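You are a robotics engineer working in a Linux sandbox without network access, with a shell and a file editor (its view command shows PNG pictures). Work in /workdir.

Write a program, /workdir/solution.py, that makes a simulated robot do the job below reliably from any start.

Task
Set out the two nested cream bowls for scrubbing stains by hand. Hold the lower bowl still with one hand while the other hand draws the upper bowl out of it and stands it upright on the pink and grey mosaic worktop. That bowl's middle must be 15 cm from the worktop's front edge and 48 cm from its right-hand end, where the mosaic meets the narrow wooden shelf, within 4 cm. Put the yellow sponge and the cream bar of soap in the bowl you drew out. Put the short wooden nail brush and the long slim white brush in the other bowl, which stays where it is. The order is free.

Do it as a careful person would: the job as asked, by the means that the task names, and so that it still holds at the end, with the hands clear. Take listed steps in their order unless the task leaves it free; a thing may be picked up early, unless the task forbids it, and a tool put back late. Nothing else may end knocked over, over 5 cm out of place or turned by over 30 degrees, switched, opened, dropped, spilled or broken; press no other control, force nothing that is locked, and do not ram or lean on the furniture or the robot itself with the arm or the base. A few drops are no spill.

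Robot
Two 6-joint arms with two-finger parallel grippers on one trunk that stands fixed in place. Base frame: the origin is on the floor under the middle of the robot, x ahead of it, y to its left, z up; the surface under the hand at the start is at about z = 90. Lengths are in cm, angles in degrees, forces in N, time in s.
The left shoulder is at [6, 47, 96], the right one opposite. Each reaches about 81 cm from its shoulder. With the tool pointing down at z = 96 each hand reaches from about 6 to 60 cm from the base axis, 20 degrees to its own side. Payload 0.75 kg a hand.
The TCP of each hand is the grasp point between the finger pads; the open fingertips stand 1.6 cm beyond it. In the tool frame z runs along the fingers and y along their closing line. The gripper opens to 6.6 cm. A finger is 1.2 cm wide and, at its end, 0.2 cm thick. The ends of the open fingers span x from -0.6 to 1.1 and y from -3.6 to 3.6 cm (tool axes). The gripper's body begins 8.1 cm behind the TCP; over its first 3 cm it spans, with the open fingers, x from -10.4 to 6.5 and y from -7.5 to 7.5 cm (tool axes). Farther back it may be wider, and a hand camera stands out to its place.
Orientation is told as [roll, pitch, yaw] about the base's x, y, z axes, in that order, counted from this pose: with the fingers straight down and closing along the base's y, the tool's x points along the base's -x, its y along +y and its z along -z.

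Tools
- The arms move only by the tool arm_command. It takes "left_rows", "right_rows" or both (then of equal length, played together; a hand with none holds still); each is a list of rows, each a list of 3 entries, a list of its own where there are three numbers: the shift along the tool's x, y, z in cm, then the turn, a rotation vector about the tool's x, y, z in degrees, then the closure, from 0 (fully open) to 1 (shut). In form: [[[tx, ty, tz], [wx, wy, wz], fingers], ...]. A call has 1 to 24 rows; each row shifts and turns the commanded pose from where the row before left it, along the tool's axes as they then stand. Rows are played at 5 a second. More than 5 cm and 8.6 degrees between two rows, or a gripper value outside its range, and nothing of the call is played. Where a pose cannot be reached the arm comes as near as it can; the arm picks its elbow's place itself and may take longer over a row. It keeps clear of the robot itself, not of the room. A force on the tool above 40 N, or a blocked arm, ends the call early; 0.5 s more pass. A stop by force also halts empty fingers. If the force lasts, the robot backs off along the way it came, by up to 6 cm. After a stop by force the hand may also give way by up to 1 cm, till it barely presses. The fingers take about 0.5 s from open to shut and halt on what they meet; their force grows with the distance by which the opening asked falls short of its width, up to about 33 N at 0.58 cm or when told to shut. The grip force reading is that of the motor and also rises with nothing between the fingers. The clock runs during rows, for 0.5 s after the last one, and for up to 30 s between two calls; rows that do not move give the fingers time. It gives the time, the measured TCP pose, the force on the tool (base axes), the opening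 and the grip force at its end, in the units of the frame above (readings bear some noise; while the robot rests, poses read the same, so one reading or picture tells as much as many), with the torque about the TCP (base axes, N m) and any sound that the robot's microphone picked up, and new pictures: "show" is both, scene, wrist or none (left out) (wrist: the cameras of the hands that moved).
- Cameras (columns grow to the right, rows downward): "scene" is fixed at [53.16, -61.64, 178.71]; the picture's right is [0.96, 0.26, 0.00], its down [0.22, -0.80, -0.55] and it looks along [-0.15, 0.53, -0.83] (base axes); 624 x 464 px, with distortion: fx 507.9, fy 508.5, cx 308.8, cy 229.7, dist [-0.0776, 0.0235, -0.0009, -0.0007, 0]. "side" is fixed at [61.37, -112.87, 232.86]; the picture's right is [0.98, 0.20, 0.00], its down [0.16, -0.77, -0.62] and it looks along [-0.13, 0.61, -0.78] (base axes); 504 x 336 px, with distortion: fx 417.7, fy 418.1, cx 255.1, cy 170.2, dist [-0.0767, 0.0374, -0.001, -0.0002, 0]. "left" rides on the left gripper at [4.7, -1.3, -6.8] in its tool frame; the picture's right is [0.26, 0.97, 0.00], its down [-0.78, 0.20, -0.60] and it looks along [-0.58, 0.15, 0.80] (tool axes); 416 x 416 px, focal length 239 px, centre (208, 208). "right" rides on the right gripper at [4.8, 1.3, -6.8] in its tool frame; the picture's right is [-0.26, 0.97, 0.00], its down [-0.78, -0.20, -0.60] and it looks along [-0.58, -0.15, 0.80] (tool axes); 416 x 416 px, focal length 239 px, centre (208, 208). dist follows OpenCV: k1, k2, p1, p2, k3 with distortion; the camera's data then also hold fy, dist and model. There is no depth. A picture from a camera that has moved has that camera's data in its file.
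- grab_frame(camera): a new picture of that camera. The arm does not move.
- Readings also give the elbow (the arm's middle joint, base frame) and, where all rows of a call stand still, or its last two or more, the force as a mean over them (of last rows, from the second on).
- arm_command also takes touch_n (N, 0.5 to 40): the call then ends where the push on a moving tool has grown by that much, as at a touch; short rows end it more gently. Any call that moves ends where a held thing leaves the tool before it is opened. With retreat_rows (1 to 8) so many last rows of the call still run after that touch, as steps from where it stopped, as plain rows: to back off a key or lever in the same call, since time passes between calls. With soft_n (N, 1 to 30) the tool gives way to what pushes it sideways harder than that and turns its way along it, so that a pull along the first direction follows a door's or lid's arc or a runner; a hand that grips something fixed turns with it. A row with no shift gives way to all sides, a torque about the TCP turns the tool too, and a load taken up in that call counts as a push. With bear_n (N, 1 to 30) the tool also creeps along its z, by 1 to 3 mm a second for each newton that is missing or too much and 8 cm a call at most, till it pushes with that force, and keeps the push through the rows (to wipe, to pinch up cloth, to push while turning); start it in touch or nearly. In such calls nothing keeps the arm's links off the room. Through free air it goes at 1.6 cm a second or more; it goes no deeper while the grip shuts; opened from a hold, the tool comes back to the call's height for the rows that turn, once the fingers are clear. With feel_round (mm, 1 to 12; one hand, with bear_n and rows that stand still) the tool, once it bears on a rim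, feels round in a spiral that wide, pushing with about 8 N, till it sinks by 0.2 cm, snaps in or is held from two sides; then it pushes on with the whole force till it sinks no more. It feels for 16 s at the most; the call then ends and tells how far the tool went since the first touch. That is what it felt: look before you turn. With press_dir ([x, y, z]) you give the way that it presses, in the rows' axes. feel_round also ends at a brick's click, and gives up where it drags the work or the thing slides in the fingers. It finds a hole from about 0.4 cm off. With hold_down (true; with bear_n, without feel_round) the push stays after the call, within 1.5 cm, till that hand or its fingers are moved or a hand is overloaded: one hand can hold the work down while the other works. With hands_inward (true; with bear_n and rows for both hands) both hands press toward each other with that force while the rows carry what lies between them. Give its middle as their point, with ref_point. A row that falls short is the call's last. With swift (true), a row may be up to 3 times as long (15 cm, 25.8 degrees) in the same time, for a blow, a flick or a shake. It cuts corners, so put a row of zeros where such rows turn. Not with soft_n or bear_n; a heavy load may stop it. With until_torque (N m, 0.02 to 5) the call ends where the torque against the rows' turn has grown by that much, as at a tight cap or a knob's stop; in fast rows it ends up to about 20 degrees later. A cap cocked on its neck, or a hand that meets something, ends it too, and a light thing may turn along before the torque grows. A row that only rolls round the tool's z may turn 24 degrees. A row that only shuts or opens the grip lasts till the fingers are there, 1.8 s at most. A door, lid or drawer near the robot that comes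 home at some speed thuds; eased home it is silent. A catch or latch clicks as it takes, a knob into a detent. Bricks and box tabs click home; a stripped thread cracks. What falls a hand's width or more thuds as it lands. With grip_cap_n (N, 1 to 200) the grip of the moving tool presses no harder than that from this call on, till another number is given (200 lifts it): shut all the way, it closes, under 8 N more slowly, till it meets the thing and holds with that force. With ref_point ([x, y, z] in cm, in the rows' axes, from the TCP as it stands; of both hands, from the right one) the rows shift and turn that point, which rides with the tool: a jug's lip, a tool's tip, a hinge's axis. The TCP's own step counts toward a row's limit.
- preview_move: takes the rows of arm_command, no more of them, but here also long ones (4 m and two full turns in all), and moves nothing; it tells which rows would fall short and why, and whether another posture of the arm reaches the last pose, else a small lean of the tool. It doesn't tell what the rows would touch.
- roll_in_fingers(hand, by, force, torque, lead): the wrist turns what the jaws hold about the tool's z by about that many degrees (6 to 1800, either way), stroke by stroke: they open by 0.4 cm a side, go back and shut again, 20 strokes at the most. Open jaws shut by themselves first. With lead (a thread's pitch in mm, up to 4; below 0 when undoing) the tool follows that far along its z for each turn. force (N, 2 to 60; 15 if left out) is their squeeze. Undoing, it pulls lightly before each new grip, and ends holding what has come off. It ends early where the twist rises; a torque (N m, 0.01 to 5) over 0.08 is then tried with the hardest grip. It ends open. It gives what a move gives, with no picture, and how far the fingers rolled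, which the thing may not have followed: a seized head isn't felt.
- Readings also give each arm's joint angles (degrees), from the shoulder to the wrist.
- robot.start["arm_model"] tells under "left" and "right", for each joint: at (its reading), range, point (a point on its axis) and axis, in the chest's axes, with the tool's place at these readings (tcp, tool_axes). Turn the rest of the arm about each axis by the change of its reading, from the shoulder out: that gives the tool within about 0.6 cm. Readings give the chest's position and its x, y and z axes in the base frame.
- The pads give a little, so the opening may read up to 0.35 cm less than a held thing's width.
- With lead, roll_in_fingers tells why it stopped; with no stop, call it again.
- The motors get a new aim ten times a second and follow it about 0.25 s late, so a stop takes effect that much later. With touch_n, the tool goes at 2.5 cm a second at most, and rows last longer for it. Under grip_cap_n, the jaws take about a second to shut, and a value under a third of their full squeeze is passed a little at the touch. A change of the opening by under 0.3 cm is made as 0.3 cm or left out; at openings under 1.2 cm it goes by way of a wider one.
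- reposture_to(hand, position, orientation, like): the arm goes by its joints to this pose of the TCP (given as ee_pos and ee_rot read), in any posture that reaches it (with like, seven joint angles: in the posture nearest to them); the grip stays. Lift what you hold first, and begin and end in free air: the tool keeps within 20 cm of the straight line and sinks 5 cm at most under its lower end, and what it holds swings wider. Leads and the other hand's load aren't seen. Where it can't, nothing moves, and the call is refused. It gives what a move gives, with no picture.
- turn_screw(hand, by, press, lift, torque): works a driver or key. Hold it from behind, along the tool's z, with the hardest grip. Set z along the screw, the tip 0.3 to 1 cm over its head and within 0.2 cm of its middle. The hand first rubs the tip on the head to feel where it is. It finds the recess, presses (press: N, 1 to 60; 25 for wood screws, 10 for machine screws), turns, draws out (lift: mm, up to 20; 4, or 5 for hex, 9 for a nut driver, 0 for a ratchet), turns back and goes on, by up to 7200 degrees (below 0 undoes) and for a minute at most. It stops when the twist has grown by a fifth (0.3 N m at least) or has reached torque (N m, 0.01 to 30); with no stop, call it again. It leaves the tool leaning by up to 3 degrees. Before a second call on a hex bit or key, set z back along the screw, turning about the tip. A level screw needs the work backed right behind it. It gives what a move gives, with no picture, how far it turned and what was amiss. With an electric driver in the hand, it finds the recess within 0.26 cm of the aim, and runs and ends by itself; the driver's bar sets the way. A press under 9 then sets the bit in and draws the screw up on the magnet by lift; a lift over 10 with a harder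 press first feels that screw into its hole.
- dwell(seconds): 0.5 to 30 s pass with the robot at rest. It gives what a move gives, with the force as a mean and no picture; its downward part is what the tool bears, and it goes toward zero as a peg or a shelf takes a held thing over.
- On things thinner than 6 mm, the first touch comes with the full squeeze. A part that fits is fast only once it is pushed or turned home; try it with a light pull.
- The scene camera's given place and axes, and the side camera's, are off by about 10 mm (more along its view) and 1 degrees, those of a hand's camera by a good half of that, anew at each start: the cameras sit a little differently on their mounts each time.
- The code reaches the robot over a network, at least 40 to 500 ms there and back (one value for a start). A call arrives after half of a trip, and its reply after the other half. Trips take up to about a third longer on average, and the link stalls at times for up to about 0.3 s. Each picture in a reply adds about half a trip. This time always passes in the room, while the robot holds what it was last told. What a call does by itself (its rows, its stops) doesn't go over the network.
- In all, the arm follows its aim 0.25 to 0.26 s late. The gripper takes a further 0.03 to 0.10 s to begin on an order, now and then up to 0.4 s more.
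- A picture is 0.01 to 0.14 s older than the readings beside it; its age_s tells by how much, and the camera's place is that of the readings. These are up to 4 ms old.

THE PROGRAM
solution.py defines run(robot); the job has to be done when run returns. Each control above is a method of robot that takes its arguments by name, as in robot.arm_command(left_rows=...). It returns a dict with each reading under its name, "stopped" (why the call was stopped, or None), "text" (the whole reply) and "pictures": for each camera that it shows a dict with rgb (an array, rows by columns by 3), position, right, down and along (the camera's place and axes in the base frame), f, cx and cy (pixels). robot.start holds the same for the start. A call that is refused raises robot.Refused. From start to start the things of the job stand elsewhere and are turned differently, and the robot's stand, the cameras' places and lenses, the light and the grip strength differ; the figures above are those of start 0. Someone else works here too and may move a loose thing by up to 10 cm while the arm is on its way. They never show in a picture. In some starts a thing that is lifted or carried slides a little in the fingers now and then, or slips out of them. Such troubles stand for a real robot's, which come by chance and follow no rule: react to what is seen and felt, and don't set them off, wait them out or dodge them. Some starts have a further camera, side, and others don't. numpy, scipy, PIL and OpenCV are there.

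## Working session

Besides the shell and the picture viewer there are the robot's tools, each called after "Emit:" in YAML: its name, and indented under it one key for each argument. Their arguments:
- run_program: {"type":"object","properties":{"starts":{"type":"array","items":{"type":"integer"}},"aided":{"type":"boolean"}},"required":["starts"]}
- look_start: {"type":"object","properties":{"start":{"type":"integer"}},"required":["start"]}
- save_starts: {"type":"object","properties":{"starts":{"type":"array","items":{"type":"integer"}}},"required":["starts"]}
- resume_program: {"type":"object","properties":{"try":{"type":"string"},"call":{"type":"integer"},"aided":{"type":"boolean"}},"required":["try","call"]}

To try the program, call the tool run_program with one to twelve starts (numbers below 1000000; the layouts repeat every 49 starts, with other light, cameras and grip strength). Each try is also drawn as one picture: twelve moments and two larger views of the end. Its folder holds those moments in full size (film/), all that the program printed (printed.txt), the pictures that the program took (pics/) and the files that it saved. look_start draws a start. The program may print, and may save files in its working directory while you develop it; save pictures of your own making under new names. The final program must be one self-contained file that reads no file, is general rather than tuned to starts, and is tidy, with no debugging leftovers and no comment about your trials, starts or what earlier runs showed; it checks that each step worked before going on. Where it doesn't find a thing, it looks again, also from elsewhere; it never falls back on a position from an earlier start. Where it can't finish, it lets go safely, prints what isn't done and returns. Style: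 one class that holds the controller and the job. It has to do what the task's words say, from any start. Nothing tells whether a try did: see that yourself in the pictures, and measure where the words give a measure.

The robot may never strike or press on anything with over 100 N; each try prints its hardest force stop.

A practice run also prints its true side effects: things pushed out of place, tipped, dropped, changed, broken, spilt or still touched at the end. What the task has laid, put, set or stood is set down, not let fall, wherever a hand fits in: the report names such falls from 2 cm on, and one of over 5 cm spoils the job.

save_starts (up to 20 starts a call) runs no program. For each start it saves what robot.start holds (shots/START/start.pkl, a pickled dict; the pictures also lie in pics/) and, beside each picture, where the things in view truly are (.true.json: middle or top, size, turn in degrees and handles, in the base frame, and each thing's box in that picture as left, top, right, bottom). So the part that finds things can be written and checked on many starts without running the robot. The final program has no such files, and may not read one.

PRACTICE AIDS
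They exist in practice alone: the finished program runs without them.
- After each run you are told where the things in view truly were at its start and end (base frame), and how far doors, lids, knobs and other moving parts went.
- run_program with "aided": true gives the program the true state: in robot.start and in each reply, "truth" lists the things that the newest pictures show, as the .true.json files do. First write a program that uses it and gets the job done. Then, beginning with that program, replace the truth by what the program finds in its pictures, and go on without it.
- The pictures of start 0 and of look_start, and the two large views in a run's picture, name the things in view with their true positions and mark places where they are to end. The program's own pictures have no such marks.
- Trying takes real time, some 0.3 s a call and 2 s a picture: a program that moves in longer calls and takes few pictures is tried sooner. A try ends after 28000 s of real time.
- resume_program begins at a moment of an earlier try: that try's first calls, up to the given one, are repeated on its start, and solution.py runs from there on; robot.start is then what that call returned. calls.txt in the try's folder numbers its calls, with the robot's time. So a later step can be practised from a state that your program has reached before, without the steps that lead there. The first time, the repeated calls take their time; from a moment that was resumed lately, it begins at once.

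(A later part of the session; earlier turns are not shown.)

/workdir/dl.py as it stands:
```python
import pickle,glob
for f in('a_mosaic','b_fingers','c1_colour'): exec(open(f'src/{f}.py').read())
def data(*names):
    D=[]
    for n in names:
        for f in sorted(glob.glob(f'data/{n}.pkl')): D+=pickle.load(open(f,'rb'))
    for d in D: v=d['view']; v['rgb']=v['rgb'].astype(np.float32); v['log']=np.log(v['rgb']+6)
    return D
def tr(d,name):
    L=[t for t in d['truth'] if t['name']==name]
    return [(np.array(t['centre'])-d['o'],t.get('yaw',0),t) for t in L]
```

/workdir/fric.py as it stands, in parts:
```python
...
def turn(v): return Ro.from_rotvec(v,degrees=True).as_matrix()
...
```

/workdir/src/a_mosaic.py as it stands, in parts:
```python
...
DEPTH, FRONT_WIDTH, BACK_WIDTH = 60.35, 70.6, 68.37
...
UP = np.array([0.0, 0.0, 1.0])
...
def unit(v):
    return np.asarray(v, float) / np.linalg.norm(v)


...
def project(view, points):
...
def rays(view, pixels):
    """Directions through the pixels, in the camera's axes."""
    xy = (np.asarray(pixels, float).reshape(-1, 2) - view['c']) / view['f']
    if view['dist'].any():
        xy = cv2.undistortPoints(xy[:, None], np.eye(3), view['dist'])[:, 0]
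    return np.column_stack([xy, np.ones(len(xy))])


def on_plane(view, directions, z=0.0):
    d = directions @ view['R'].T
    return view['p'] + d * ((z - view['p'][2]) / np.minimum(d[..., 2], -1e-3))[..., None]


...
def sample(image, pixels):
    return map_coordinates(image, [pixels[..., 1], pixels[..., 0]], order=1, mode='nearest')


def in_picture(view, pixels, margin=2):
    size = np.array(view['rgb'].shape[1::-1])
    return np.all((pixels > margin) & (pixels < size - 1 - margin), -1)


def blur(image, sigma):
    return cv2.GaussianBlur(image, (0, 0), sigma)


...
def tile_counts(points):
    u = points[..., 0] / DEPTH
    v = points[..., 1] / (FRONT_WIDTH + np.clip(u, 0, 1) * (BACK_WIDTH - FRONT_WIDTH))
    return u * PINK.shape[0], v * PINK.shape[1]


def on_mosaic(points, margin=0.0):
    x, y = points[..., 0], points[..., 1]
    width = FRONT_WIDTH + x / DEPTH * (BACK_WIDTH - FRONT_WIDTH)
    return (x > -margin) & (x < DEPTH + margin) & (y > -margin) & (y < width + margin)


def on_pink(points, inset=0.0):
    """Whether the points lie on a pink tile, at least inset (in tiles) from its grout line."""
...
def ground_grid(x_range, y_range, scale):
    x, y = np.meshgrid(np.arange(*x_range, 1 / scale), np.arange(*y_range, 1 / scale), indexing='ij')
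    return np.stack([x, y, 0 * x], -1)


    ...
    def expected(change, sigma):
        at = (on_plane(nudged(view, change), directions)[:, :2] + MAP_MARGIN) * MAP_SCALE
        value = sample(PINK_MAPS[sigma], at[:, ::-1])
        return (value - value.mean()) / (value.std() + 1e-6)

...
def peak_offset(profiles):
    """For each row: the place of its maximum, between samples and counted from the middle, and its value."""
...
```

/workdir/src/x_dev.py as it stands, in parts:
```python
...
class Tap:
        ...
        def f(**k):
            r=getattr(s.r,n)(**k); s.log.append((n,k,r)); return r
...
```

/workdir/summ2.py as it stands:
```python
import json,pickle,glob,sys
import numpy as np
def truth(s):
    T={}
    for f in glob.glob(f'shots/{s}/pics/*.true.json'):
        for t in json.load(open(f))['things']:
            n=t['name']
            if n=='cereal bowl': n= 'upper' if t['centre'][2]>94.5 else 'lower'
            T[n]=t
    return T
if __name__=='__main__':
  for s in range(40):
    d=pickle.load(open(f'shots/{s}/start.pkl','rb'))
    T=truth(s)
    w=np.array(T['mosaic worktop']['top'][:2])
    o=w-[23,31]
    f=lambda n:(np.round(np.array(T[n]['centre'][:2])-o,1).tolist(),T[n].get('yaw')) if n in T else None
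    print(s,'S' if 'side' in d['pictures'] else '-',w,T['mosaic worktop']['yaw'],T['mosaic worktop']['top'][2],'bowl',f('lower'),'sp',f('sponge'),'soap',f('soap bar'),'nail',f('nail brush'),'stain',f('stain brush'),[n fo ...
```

View /workdir/v/ft.png

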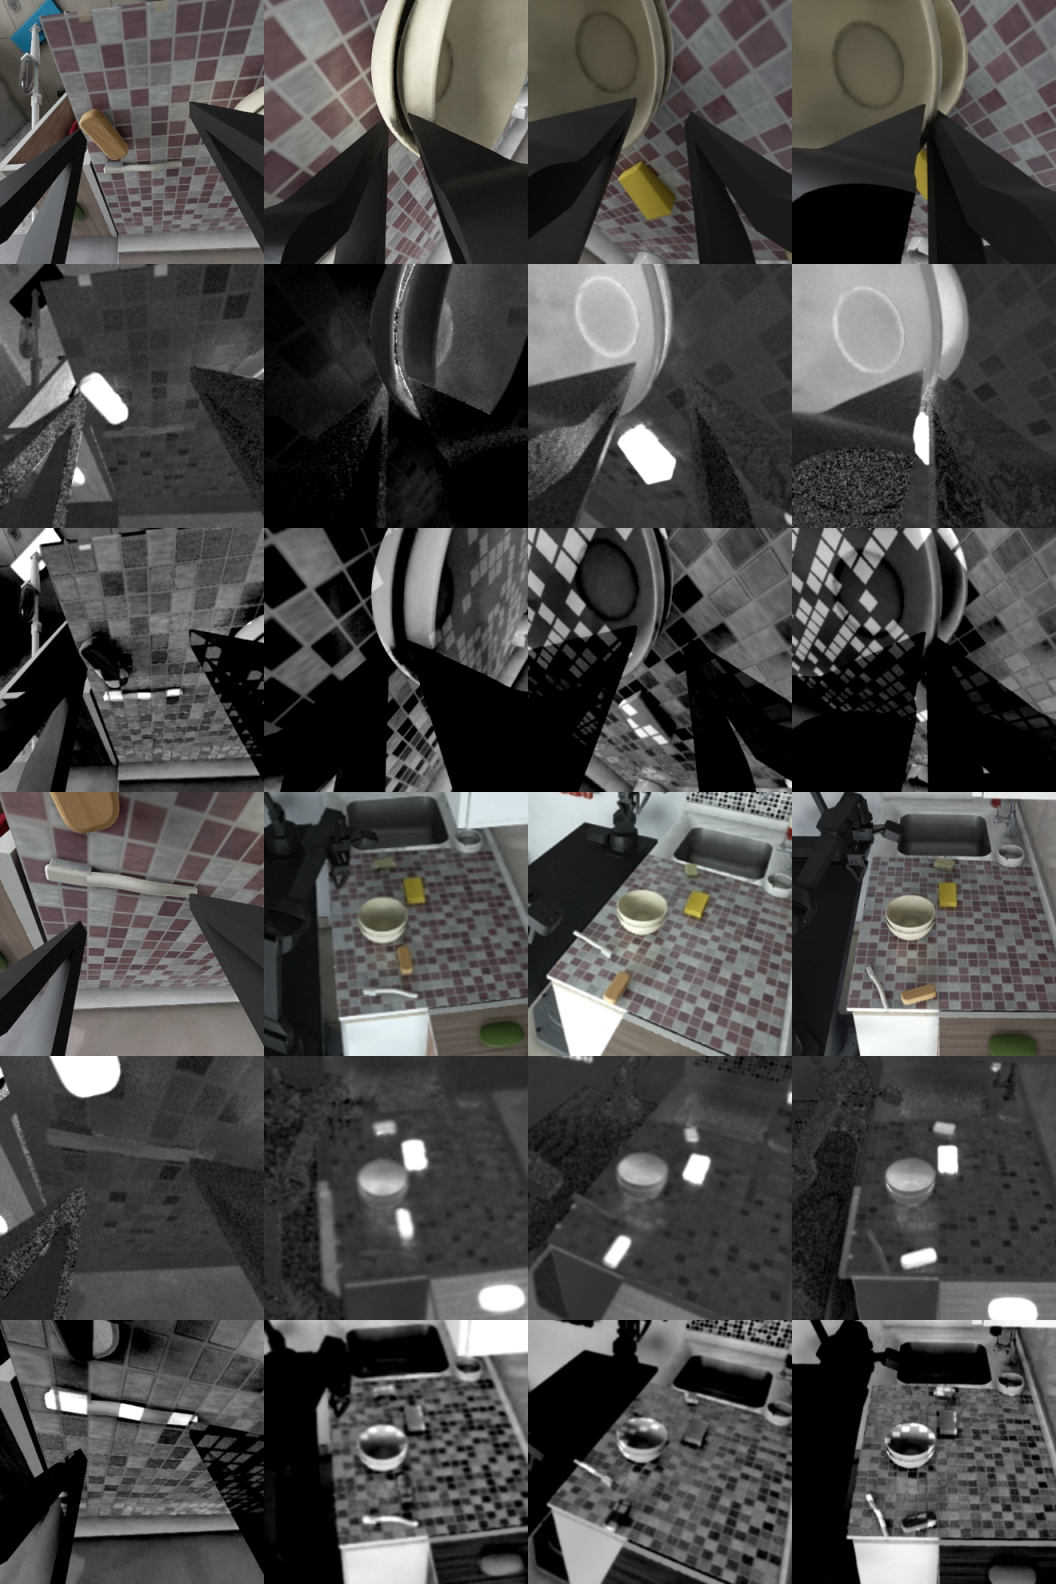

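```bash
cd /workdir && cat > src/c1_colour.py <<'E'


# ---------------------------------------------------------------- the things' shapes

def rounded_block(length, width, low, high, corner, chamfer):
    """The corner points of a block along x."""
    angles = np.radians((np.arange(4)[:, None] * 90 + [0, 30, 60, 90]).ravel())
    middles = np.repeat([[1, 1], [-1, 1], [-1, -1], [1, -1]], 4, 0) * [length / 2 - corner, width / 2 - corner]
    ring = np.column_stack([np.cos(angles), np.sin(angles)])
    return np.vstack([np.column_stack([middles + ring * (corner - inset), np.full(16, z)]) for z, inset in
                      ((low, chamfer), (low + chamfer, 0), (high - chamfer, 0), (high, chamfer))])


def circle(radius, z, count=48):
    angles = np.linspace(0, 2 * np.pi, count, endpoint=False)
    return np.column_stack([radius * np.cos(angles), radius * np.sin(angles), np.full(count, z)])


RIM_RADIUS, RIM_HEIGHT, WALL, NEST = 7.45, 6.8, 0.35, 2.5
# A bowl's outside as radius and height.
PROFILE = np.array([[3.3, 0], [3.66, 0.5], [4.16, 1], [4.84, 1.5], [5.37, 2], [5.87, 2.5], [6.24, 3], [6.54, 3.5],
                    [6.79, 4], [6.98, 4.5], [7.16, 5], [7.3, 5.5], [7.4, 6.1], [RIM_RADIUS, RIM_HEIGHT - 0.05]])
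BOWL = np.vstack([circle(*ring) for ring in PROFILE])
# The middle line of the white brush's handle; its head lies toward x.
HANDLE = np.array([[-7.8, -0.1, 0.6], [-5.3, -0.2, 1.0], [-3, -0.33, 1.65], [-1, -0.36, 1.76], [1, -0.29, 1.65], [4, -0.05, 1.4]])
HANDLE_RINGS = HANDLE[:, None] + circle(1, 0, 12)[:, [2, 0, 1]] * [0, 0.62, 0.52]

# Each thing as it lies on the worktop: the convex parts that show its colour.
SHAPES = {
    'bowl': [BOWL],
    'stack': [BOWL, BOWL + UP * NEST],
    'sponge': [rounded_block(8.7, 5.8, 0, 2.8, 0.4, 0.25)],
    'soap': [rounded_block(7.4, 4.6, 0, 2.0, 0.9, 0.45)],
    'nail brush': [rounded_block(9.5, 3.6, 1.4, 3.4, 1.0, 0.35)],
    'white brush': [rounded_block(3.8, 1.3, 0.1, 2.0, 0.1, 0.05) + [5.9, 0, 0]]
                   + [HANDLE_RINGS[k:k + 2].reshape(-1, 3) for k in range(len(HANDLE) - 1)],
}


def parts_at(kind, place, axes):
    return [part @ axes.T + place for part in SHAPES[kind]]


def silhouette(view, parts, grow=0):
    mask = np.zeros(view['rgb'].shape[:2], np.uint8)
    for part in parts:
        part = part[(part - view['p']) @ view['R'][:, 2] > 0.5]
        if len(part) > 2:
            cv2.fillConvexPoly(mask, cv2.convexHull((8 * project(view, part)).astype(np.int32)), 1, shift=3)
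    return cv2.dilate(mask, np.ones((2 * grow + 1, 2 * grow + 1), np.uint8)) > 0


def outline(view, parts):
    """Points on the silhouette of convex parts: their places, their outward directions in the picture, their parts."""
    hulls, points, normals, owners = [], [], [], []
    for owner, part in enumerate(parts):
        part = part[(part - view['p']) @ view['R'][:, 2] > 0.5]
        pixels = project(view, part).astype(np.float32)
        order = cv2.convexHull(pixels, returnPoints=False)[:, 0] if len(part) > 2 else []
        hulls.append(pixels[order])
        for a, b in zip(order, np.roll(order, -1)):
            length = min(np.linalg.norm(pixels[b] - pixels[a]) / 3, np.linalg.norm(part[b] - part[a]) / 0.25)
            count = int(length + 0.7)
            for share in (np.arange(count) + 0.5) / max(count, 1):
                points.append(part[a] + share * (part[b] - part[a]))
                normals.append(unit((pixels[b] - pixels[a])[::-1] * [1, -1]))
                owners.append(owner)
    points, normals, owners = np.reshape(points, (-1, 3)), np.reshape(normals, (-1, 2)), np.array(owners, int)
    pixels = project(view, points)
    keep = in_picture(view, pixels, 4)
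    for other, hull in enumerate(hulls):
        for k in np.flatnonzero(keep & (owners != other) & (len(hull) > 2)):
            keep[k] = cv2.pointPolygonTest(hull, (pixels[k] + normals[k]).tolist(), False) < 0
    return points[keep], normals[keep], owners[keep]


# ---------------------------------------------------------------- finding the things

def chroma(log):
    """Yellowness, redness and brightness of logarithmic colours."""
    red, green, blue = np.moveaxis(log, -1, 0)
    return np.stack([(red + green) / 2 - blue, red - green, green], -1)


def add_colours(view):
    """Give a registered view its colours relative to the grey tiles nearby, and what lies under each pixel."""
    height, width = view['hidden'].shape
    ground = on_plane(view, rays(view, np.mgrid[:height, :width].reshape(2, -1).T[:, ::-1])).reshape(height, width, 3)
    colour = chroma(blur(view['log'], 0.7))
    row, column = tile_counts(ground)
    inset = 0.5 - np.maximum(abs(row % 1 - 0.5), abs(column % 1 - 0.5))
    mosaic = on_mosaic(ground, -0.2) & (np.linalg.norm(ground - view['p'], axis=-1) < 4.5 * view['p'][2])
    chosen = np.flatnonzero(mosaic & ~view['hidden'] & (inset > 0.22))
    chosen = chosen[np.linspace(0, len(chosen) - 1, 900).astype(int)]
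    points, tiles = ground.reshape(-1, 3)[chosen], colour.reshape(-1, 3)[chosen]
    pink = on_pink(points)
    plain = tiles[:, 2] > np.percentile(tiles[:, 2], 85) - 1.3
    plain &= tiles[:, 0] < np.percentile(tiles[plain, 0], 15) + 0.13
    to_pink = np.array([0.04, 0.19, -0.45])
    if min((plain & pink).sum(), (plain & ~pink).sum()) > 30:
        to_pink = np.median(tiles[plain & pink], 0) - np.median(tiles[plain & ~pink], 0)
    grey = tiles - pink[:, None] * to_pink
    usual = np.median(grey[plain], 0)
    trust = plain / (1 + np.sum(((grey - usual) / [0.07, 0.07, 0.5]) ** 2, 1)) ** 2
    coarse = np.clip(ground[6::12, 6::12, None, :2], 0, [DEPTH, FRONT_WIDTH])
    weight = trust * np.exp(-np.sum((coarse - points[:, :2]) ** 2, -1) / 80)
    field = (weight @ grey + usual) / (weight.sum(-1, keepdims=True) + 1)
    colour = colour - cv2.resize(field.astype(np.float32), (width, height))
    view.update(colour=colour, mosaic=mosaic, grout=inset < 0.13, pink=on_pink(ground, 0.13), to_pink=to_pink,
                hidden=view['hidden'] | (cv2.dilate((colour[..., 2] < -1.05).astype(np.uint8), np.ones((3, 3))) > 0))
    return view


def ramp(value, low, high):
    return np.clip((value - low) / (high - low), 0, 1)


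def likeness(view, kind):
    """How much each pixel has the thing's colour, from 0 to 1."""
    yellow, red, bright = np.moveaxis(view['colour'], -1, 0)
    cream = yellow - 0.3 * red
    if kind == 'sponge':
        return ramp(cream, 0.45, 0.75)
    if kind == 'nail brush':
        return ramp(cream, 0.1, 0.36) * ramp(red, 0.09, 0.15) * ramp(cream, 0.75, 0.6)
    if kind == 'white brush':
        pale = bright - 1.5 * red + 2 * np.clip(cream, -0.05, 0.05)
        over_pink = ramp(pale / (1.5 * view['to_pink'][1] - view['to_pink'][2]), -0.65, -0.25)
        return np.where(view['pink'], over_pink, 0.15 + 0.85 * ramp(pale, -0.05, 0.45)) * ramp(cream, 0.2, 0.13)
    return ramp(cream, 0.03, 0.17) * ramp(cream, 0.45, 0.35) * ramp(red, 0.19, 0.13)


def evidence(view, kind, covered):
    """For each pixel: 1 speaks for the thing, -1 against it."""
    votes = 2 * likeness(view, kind) - 1
    votes = np.where(view['mosaic'], votes, np.minimum(votes, 0) * (kind != 'white brush'))
    if kind == 'white brush':
        votes = np.where(view['grout'], 0.5 * votes, votes)
    return np.where(view['hidden'] | covered, 0, votes).astype(np.float32)


def probes(kind):
    """Points inside a thing, and points around it."""
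    if kind == 'white brush':
        x = np.linspace(-7.3, 7.3, 19)
        line = np.column_stack([x, np.interp(x, *HANDLE.T[:2]), np.interp(x, *HANDLE.T[::2]).round(0).clip(0.8, 1.6)])
        return line, np.vstack([line[::2] + [0, 1.7, 0], line[::2] - [0, 1.7, 0], line[[0, -1]] * [1.25, 1, 1]])
    if kind in ('bowl', 'stack'):
        top = RIM_HEIGHT + NEST * (kind == 'stack')
        inside = np.vstack([circle(6.8, top - 0.3, 16), circle(3.5, top - 0.3, 8), circle(5.8, 3, 8), circle(3.2, 0.8, 6)])
        return inside, circle(9.2, top - 0.3, 16)
    low, high = SHAPES[kind][0].min(0), SHAPES[kind][0].max(0)
    box = np.stack(np.meshgrid(np.linspace(-1, 1, 5), [-1, 0, 1], [0]), -1).reshape(-1, 3)
    rim = box[abs(box).max(1) == 1]
    return box * (high - 0.6) + UP * (low + high) / 2, rim * (high + 1.5) + UP * (low + high) / 2


def search(views, kind, covers, near=None, reach=0.0, height=0.0):
    """The best place and yaw for a thing that stands at this height, with a score of 1 for a clear view of it.
    covers holds the parts of other things; near and reach limit the search."""
    scale, pad = 2.5, 25
    low, high = np.array([0.0, 0.0]), np.array([DEPTH - 8, FRONT_WIDTH + 1])
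    if near is not None:
        low, high = near[:2] - reach, near[:2] + reach
    grid = ground_grid(*np.transpose([low - pad / scale, high + pad / scale]), scale)
    inside, around = probes(kind)
    layers = {z: np.zeros(grid.shape[:2], np.float32) for z in inside[:, 2]}
    seen = np.zeros(grid.shape[:2], np.float32)
    for view in views:
        votes = evidence(view, kind, silhouette(view, covers, 2))
        for z in layers:
            points = grid + UP * (z + height)
            pixels = project(view, points)
            visible = in_picture(view, pixels) & ((points - view['p']) @ view['R'][:, 2] > 1)
            layers[z] += blur(sample(votes, pixels) * visible, 0.5)
            seen += blur(1.0 * (sample(abs(votes), pixels) * visible > 0), 3) / len(layers)
    rows, columns = np.array(grid.shape[:2]) - 2 * pad

    def mean_at(points, axes):
        shifts = (points @ axes.T * scale).round().astype(int) + pad
        return sum(layers[z][i:i + rows, j:j + columns] for (i, j, _), z in zip(shifts, points[:, 2])) / len(points)

    best = (-1.0, None, 0.0)
    for yaw in {'bowl': [0], 'stack': [0], 'white brush': range(0, 360, 4)}.get(kind, range(0, 180, 6)):
        axes = turn(UP * yaw)
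        within, without = mean_at(inside, axes), mean_at(around, axes)
        score = (within + np.minimum(within, -without)) / 2
        score = score / np.sqrt(np.maximum(seen[pad:pad + rows, pad:pad + columns], 1))
        i, j = np.unravel_index(score.argmax(), score.shape)
        if score[i, j] > best[0]:
            best = float(score[i, j]), grid[i + pad, j + pad] + UP * height, yaw
    return best


def edges(view, kind, parts, covered, reach):
    """Where the picture shows the parts' outline, at most reach cm from where it is expected.
    Returns the outline's points, directions and parts, the pixels seen, and how many points were in view."""
    points, normals, owners = outline(view, parts)
    pixels = project(view, points)
    gain = view['f'][0] / np.median((np.vstack(parts) - view['p']) @ view['R'][:, 2]).clip(5)
    half = int(2 * max(reach * gain, 1.5)) + 3
    strip = pixels[:, None] + np.arange(-half, half + 1)[:, None] * 0.5 * normals[:, None]
    blocked = view['hidden'] | covered
    if kind == 'white brush':
        profile = np.stack([sample(view['colour'][..., k], strip) for k in range(3)], -1) @ [2, -1.5, 1]
        step, least = abs(profile[:, :-6] - profile[:, 6:]), 0.07
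        grout = sample((view['grout'] & view['mosaic']).astype(np.float32), strip) > 0.5
        step *= np.where(grout[:, 6:] | grout[:, 3:-3], 0.25, 1)
    else:
        profile = sample(view['colour'] @ [1, -0.3, 0], strip)
        step, least = profile[:, :-6] - profile[:, 6:], {'sponge': 0.25, 'nail brush': 0.12}.get(kind, 0.05)
    clear = sample(blocked.astype(np.float32), strip).max(1, initial=0) == 0
    offset, strength = peak_offset(step)
    good = clear & (strength > least) & (abs(offset) < half - 3.5)
    return points[good], normals[good], owners[good], (pixels + normals * offset[:, None] * 0.5)[good], clear.sum()


def fit_outline(views, kind, pose_of, start, leeway, covers=(), reaches=(0.9, 0.5, 0.25)):
    """Refine the numbers from which pose_of makes the (place, axes) of each part. leeway tells how far each may be
    off. Returns them, their uncertainties, and the share of the outline in view that agrees."""
    numbers, leeway = np.array(start, float), np.array(leeway, float)
    covered = [silhouette(view, covers, 2) for view in views]
    for reach in reaches:
        poses = pose_of(numbers)
        parts = [part @ axes.T + place for part, (place, axes) in zip(SHAPES[kind], poses)]
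        found = [edges(view, kind, parts, mask, reach) for view, mask in zip(views, covered)]
        own = []
        for points, _, owners, _, _ in found:
            places, axes = (np.array(column)[owners] for column in zip(*poses))
            own.append(np.einsum('nij,ni->nj', axes, points - places))

        def misfit(trial):
            places, axes = (np.array(column) for column in zip(*pose_of(trial)))
            gaps = []
            for view, local, (_, normals, owners, seen, _) in zip(views, own, found):
                points = np.einsum('nij,nj->ni', axes[owners], local) + places[owners]
                gain = view['f'][0] / np.linalg.norm(points - view['p'], axis=1)
                gaps.append(np.sum((project(view, points) - seen) * normals, 1) / np.hypot(0.6, 0.07 * gain))
            return np.concatenate(gaps + [(trial - start) / leeway])

        fit = least_squares(misfit, numbers, loss='cauchy', f_scale=max(1, 3 * reach), x_scale=leeway, max_nfev=15)
        numbers = fit.x
    doubt = 3 * np.sqrt(np.diag(np.linalg.inv(fit.jac.T @ fit.jac + np.diag(0.1 / leeway ** 2))))
    return numbers, doubt, np.sum(abs(fit.fun[:-len(numbers)]) < 1.5) / max(sum(f[-1] for f in found), 12)


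def fit_lying(views, kind, place, yaw, covers=()):
    """Refine the place and yaw of a thing that lies flat. Returns them, the place's uncertainty and the agreement."""
    def pose_of(numbers):
        return [(np.r_[numbers[:2], place[2]], turn(UP * numbers[2]))] * len(SHAPES[kind])

    turns = (0, 180) if kind == 'white brush' else (0,)
    fits = [fit_outline(views, kind, pose_of, [*place[:2], yaw + flip], [1, 1, 10], covers) for flip in turns]
    numbers, doubt, share = max(fits, key=lambda fit: fit[2])
    return np.r_[numbers[:2], place[2]], numbers[2], np.linalg.norm(doubt[:2]), share
E
cat > det1.py <<'E'
from dl import *
import time,collections,sys
np.set_printoptions(precision=2,suppress=True,linewidth=200)
NM={'sponge':('sponge',90),'soap':('soap bar',90),'nail brush':('nail brush',0),'white brush':('stain brush',90),'stack':('cereal bowl',0)}
from summ2 import truth
S=data('shots'); by=collections.defaultdict(list)
for d in S: by[d['n']].append(d)
E=collections.defaultdict(list); t0=time.time()
for s,ds in by.items():
    if sys.argv[1]!='both': ds=[d for d in ds if d['hand']==sys.argv[1]]
    if not ds: continue
    V=[add_colours(d['view']) for d in ds]; cov=[]; T=truth(s)
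    for k in('stack','sponge','soap','nail brush','white brush'):
        sc,p,y=search(V,k,cov); p2,y2,db,sh=fit_lying(V,k,p,y,cov)
        if k=='stack': cov=parts_at(k,p2,np.eye(3))
        t=T.get({'stack':'lower'}.get(k,NM[k][0]))
        if t is None: print(s,k,'no truth',sc); continue
        c=np.array(t['centre'])-ds[0]['o']; ty=t.get('yaw',0)+NM[k][1]; per=360 if k=='white brush' else 180
        dy=0 if k=='stack' else (y2-ty+per/2)%per-per/2; e=((p2-c)@turn(UP*ty))[:2]
        E[k].append([sc,sh,db,*e,dy])
        if np.linalg.norm(e)>.8 or abs(dy)>6: print(s,k,'score %.2f share %.2f doubt %.2f'%(sc,sh,db),e,round(dy),c[:2])
print(time.time()-t0)
for k in E: a=np.array(E[k]); print(k,*np.percentile(a,[0,10,50,90,100],axis=0).T)
E
python det1.py both
```

```text
0 white brush score 0.44 share 0.01 doubt 3.59 [-57.2   23.85] 90 [24.8 10.4]
7 white brush score 0.44 share 0.69 doubt 0.51 [ 4.7  -0.38] 180 [ 3.2 10.2]
17 white brush score 0.48 share 0.52 doubt 0.32 [-1.58 -0.12] 167 [6.6 7.1]
19 white brush score 0.56 share 0.54 doubt 0.74 [-5.59  0.35] -2 [7.1 5.9]
20 white brush score 0.49 share 0.44 doubt 0.29 [ 4.49 -0.19] -179 [7.6 4.8]
25 sponge score 1.26 share 0.59 doubt 0.35 [-1.44 -0.01] 1 [28.  46.5]
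27 sponge score 1.36 share 0.51 doubt 0.46 [-0.83  0.09] 1 [28.  46.5]
27 white brush score 0.45 share 0.42 doubt 0.77 [-6.04 -0.69] 4 [26.7  5.8]
31 white brush score 0.78 share 0.76 doubt 0.49 [-0.74  0.34] -2 [ 2.8 14.8]
32 white brush score 0.43 share 0.57 doubt 0.33 [1.91 0.25] -1 [9.4 5.9]
33 white brush score 0.42 share 0.52 doubt 0.88 [ 6.35 -0.37] 180 [9.3 8.5]
36 soap score 1.15 share 0.38 doubt 0.63 [-0.12 -0.97] 30 [ 9.8 64. ]
39 white brush score 0.51 share 0.64 doubt 0.35 [1.01 0.28] -1 [10.3  7.2]
20.575459003448486
stack [0.43 0.73 0.95 1.1  1.2 ] [0.47 0.55 0.67 0.77 0.82] [0.12 0.14 0.17 0.23 0.3 ] [-0.42 -0.29 -0.14 -0.02  0.05] [-0.03 -0.02  0.01  0.06  0.08] [0. 0. 0. 0. 0.]
sponge [0.46 1.19 1.29 1.37 1.39] [0.51 0.57 0.67 0.75 0.82] [0.22 0.25 0.33 0.46 0.86] [-1.44 -0.57 -0.24  0.49  0.65] [-0.09 -0.03  0.03  0.11  0.17] [-5.15 -3.02 -1.78  0.98  1.41]
soap [0.84 1.12 1.3  1.38 1.38] [0.38 0.59 0.77 0.9  0.95] [0.17 0.21 0.28 0.39 0.63] [-0.44 -0.31 -0.01  0.12  0.4 ] [-0.97 -0.28 -0.02  0.13  0.28] [-3.58 -1.67  0.67  3.47 29.92]
nail brush [0.84 0.92 1.13 1.26 1.33] [0.75 0.79 0.87 0.94 0.99] [0.16 0.17 0.22 0.29 0.4 ] [-0.28 -0.15  0.04  0.16  0.19] [-0.18 -0.1  -0.01  0.11  0.21] [-1.44 -0.87  0.13  1.38  3.74]
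white brush [0.38 0.43 0.57 0.81 0.9 ] [0.01 0.52 0.69 0.8  0.84] [0.16 0.21 0.29 0.56 3.59] [-57.2   -0.82   0.03   1.1    6.35] [-0.69 -0.19  0.18  0.43 23.85] [-178.93   -1.98   -0.87   12.45  179.91]
```

```bash
cd /workdir && ls src data && cat > show1.py <<'E'
from dl import *
import sys
S=data('shots'); ims=[]
for s in map(int,sys.argv[1:]):
    for d in S:
        if d['n']==s and d['hand']=='scene':
            v=add_colours(d['view']); 
            from summ2 import truth
            t=truth(s)['stain brush']; c=np.array(t['centre'])-d['o']
            g=ground_grid((c[0]-13,c[0]+13),(c[1]-13,c[1]+13),10)[::-1,::-1]+UP*1.2; px=project(v,g)
            e=evidence(v,'white brush',np.zeros_like(v['hidden']))
            a=np.stack([sample(v['rgb'][...,k],px) for k in(2,1,0)],-1); b=np.repeat((sample(e,px)*127+128)[...,None],3,2)
            im=np.vstack([a,b]).astype(np.uint8).copy(); cv2.putText(im,str(s),(5,15),0,.6,(0,255,255),2); ims.append(im)
n=6
while len(ims)%n: ims.append(ims[0]*0)
cv2.imwrite('v/s1.png',np.vstack([np.hstack(ims[i:i+n]) for i in range(0,len(ims),n)]))
E
python show1.py 0 7 17 19 20 27 32 33 39 31 1 2
```

```text
data:
008_start0.pkl
010_start0.pkl
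011_start0.pkl
shots.pkl

src:
a_mosaic.py
b_fingers.py
c1_colour.py
d_control.py
x_dev.py
x_exp1.py
x_exp2.py
x_exp3.py
x_exp4.py
x_exp5.py
x_exp6.py
```

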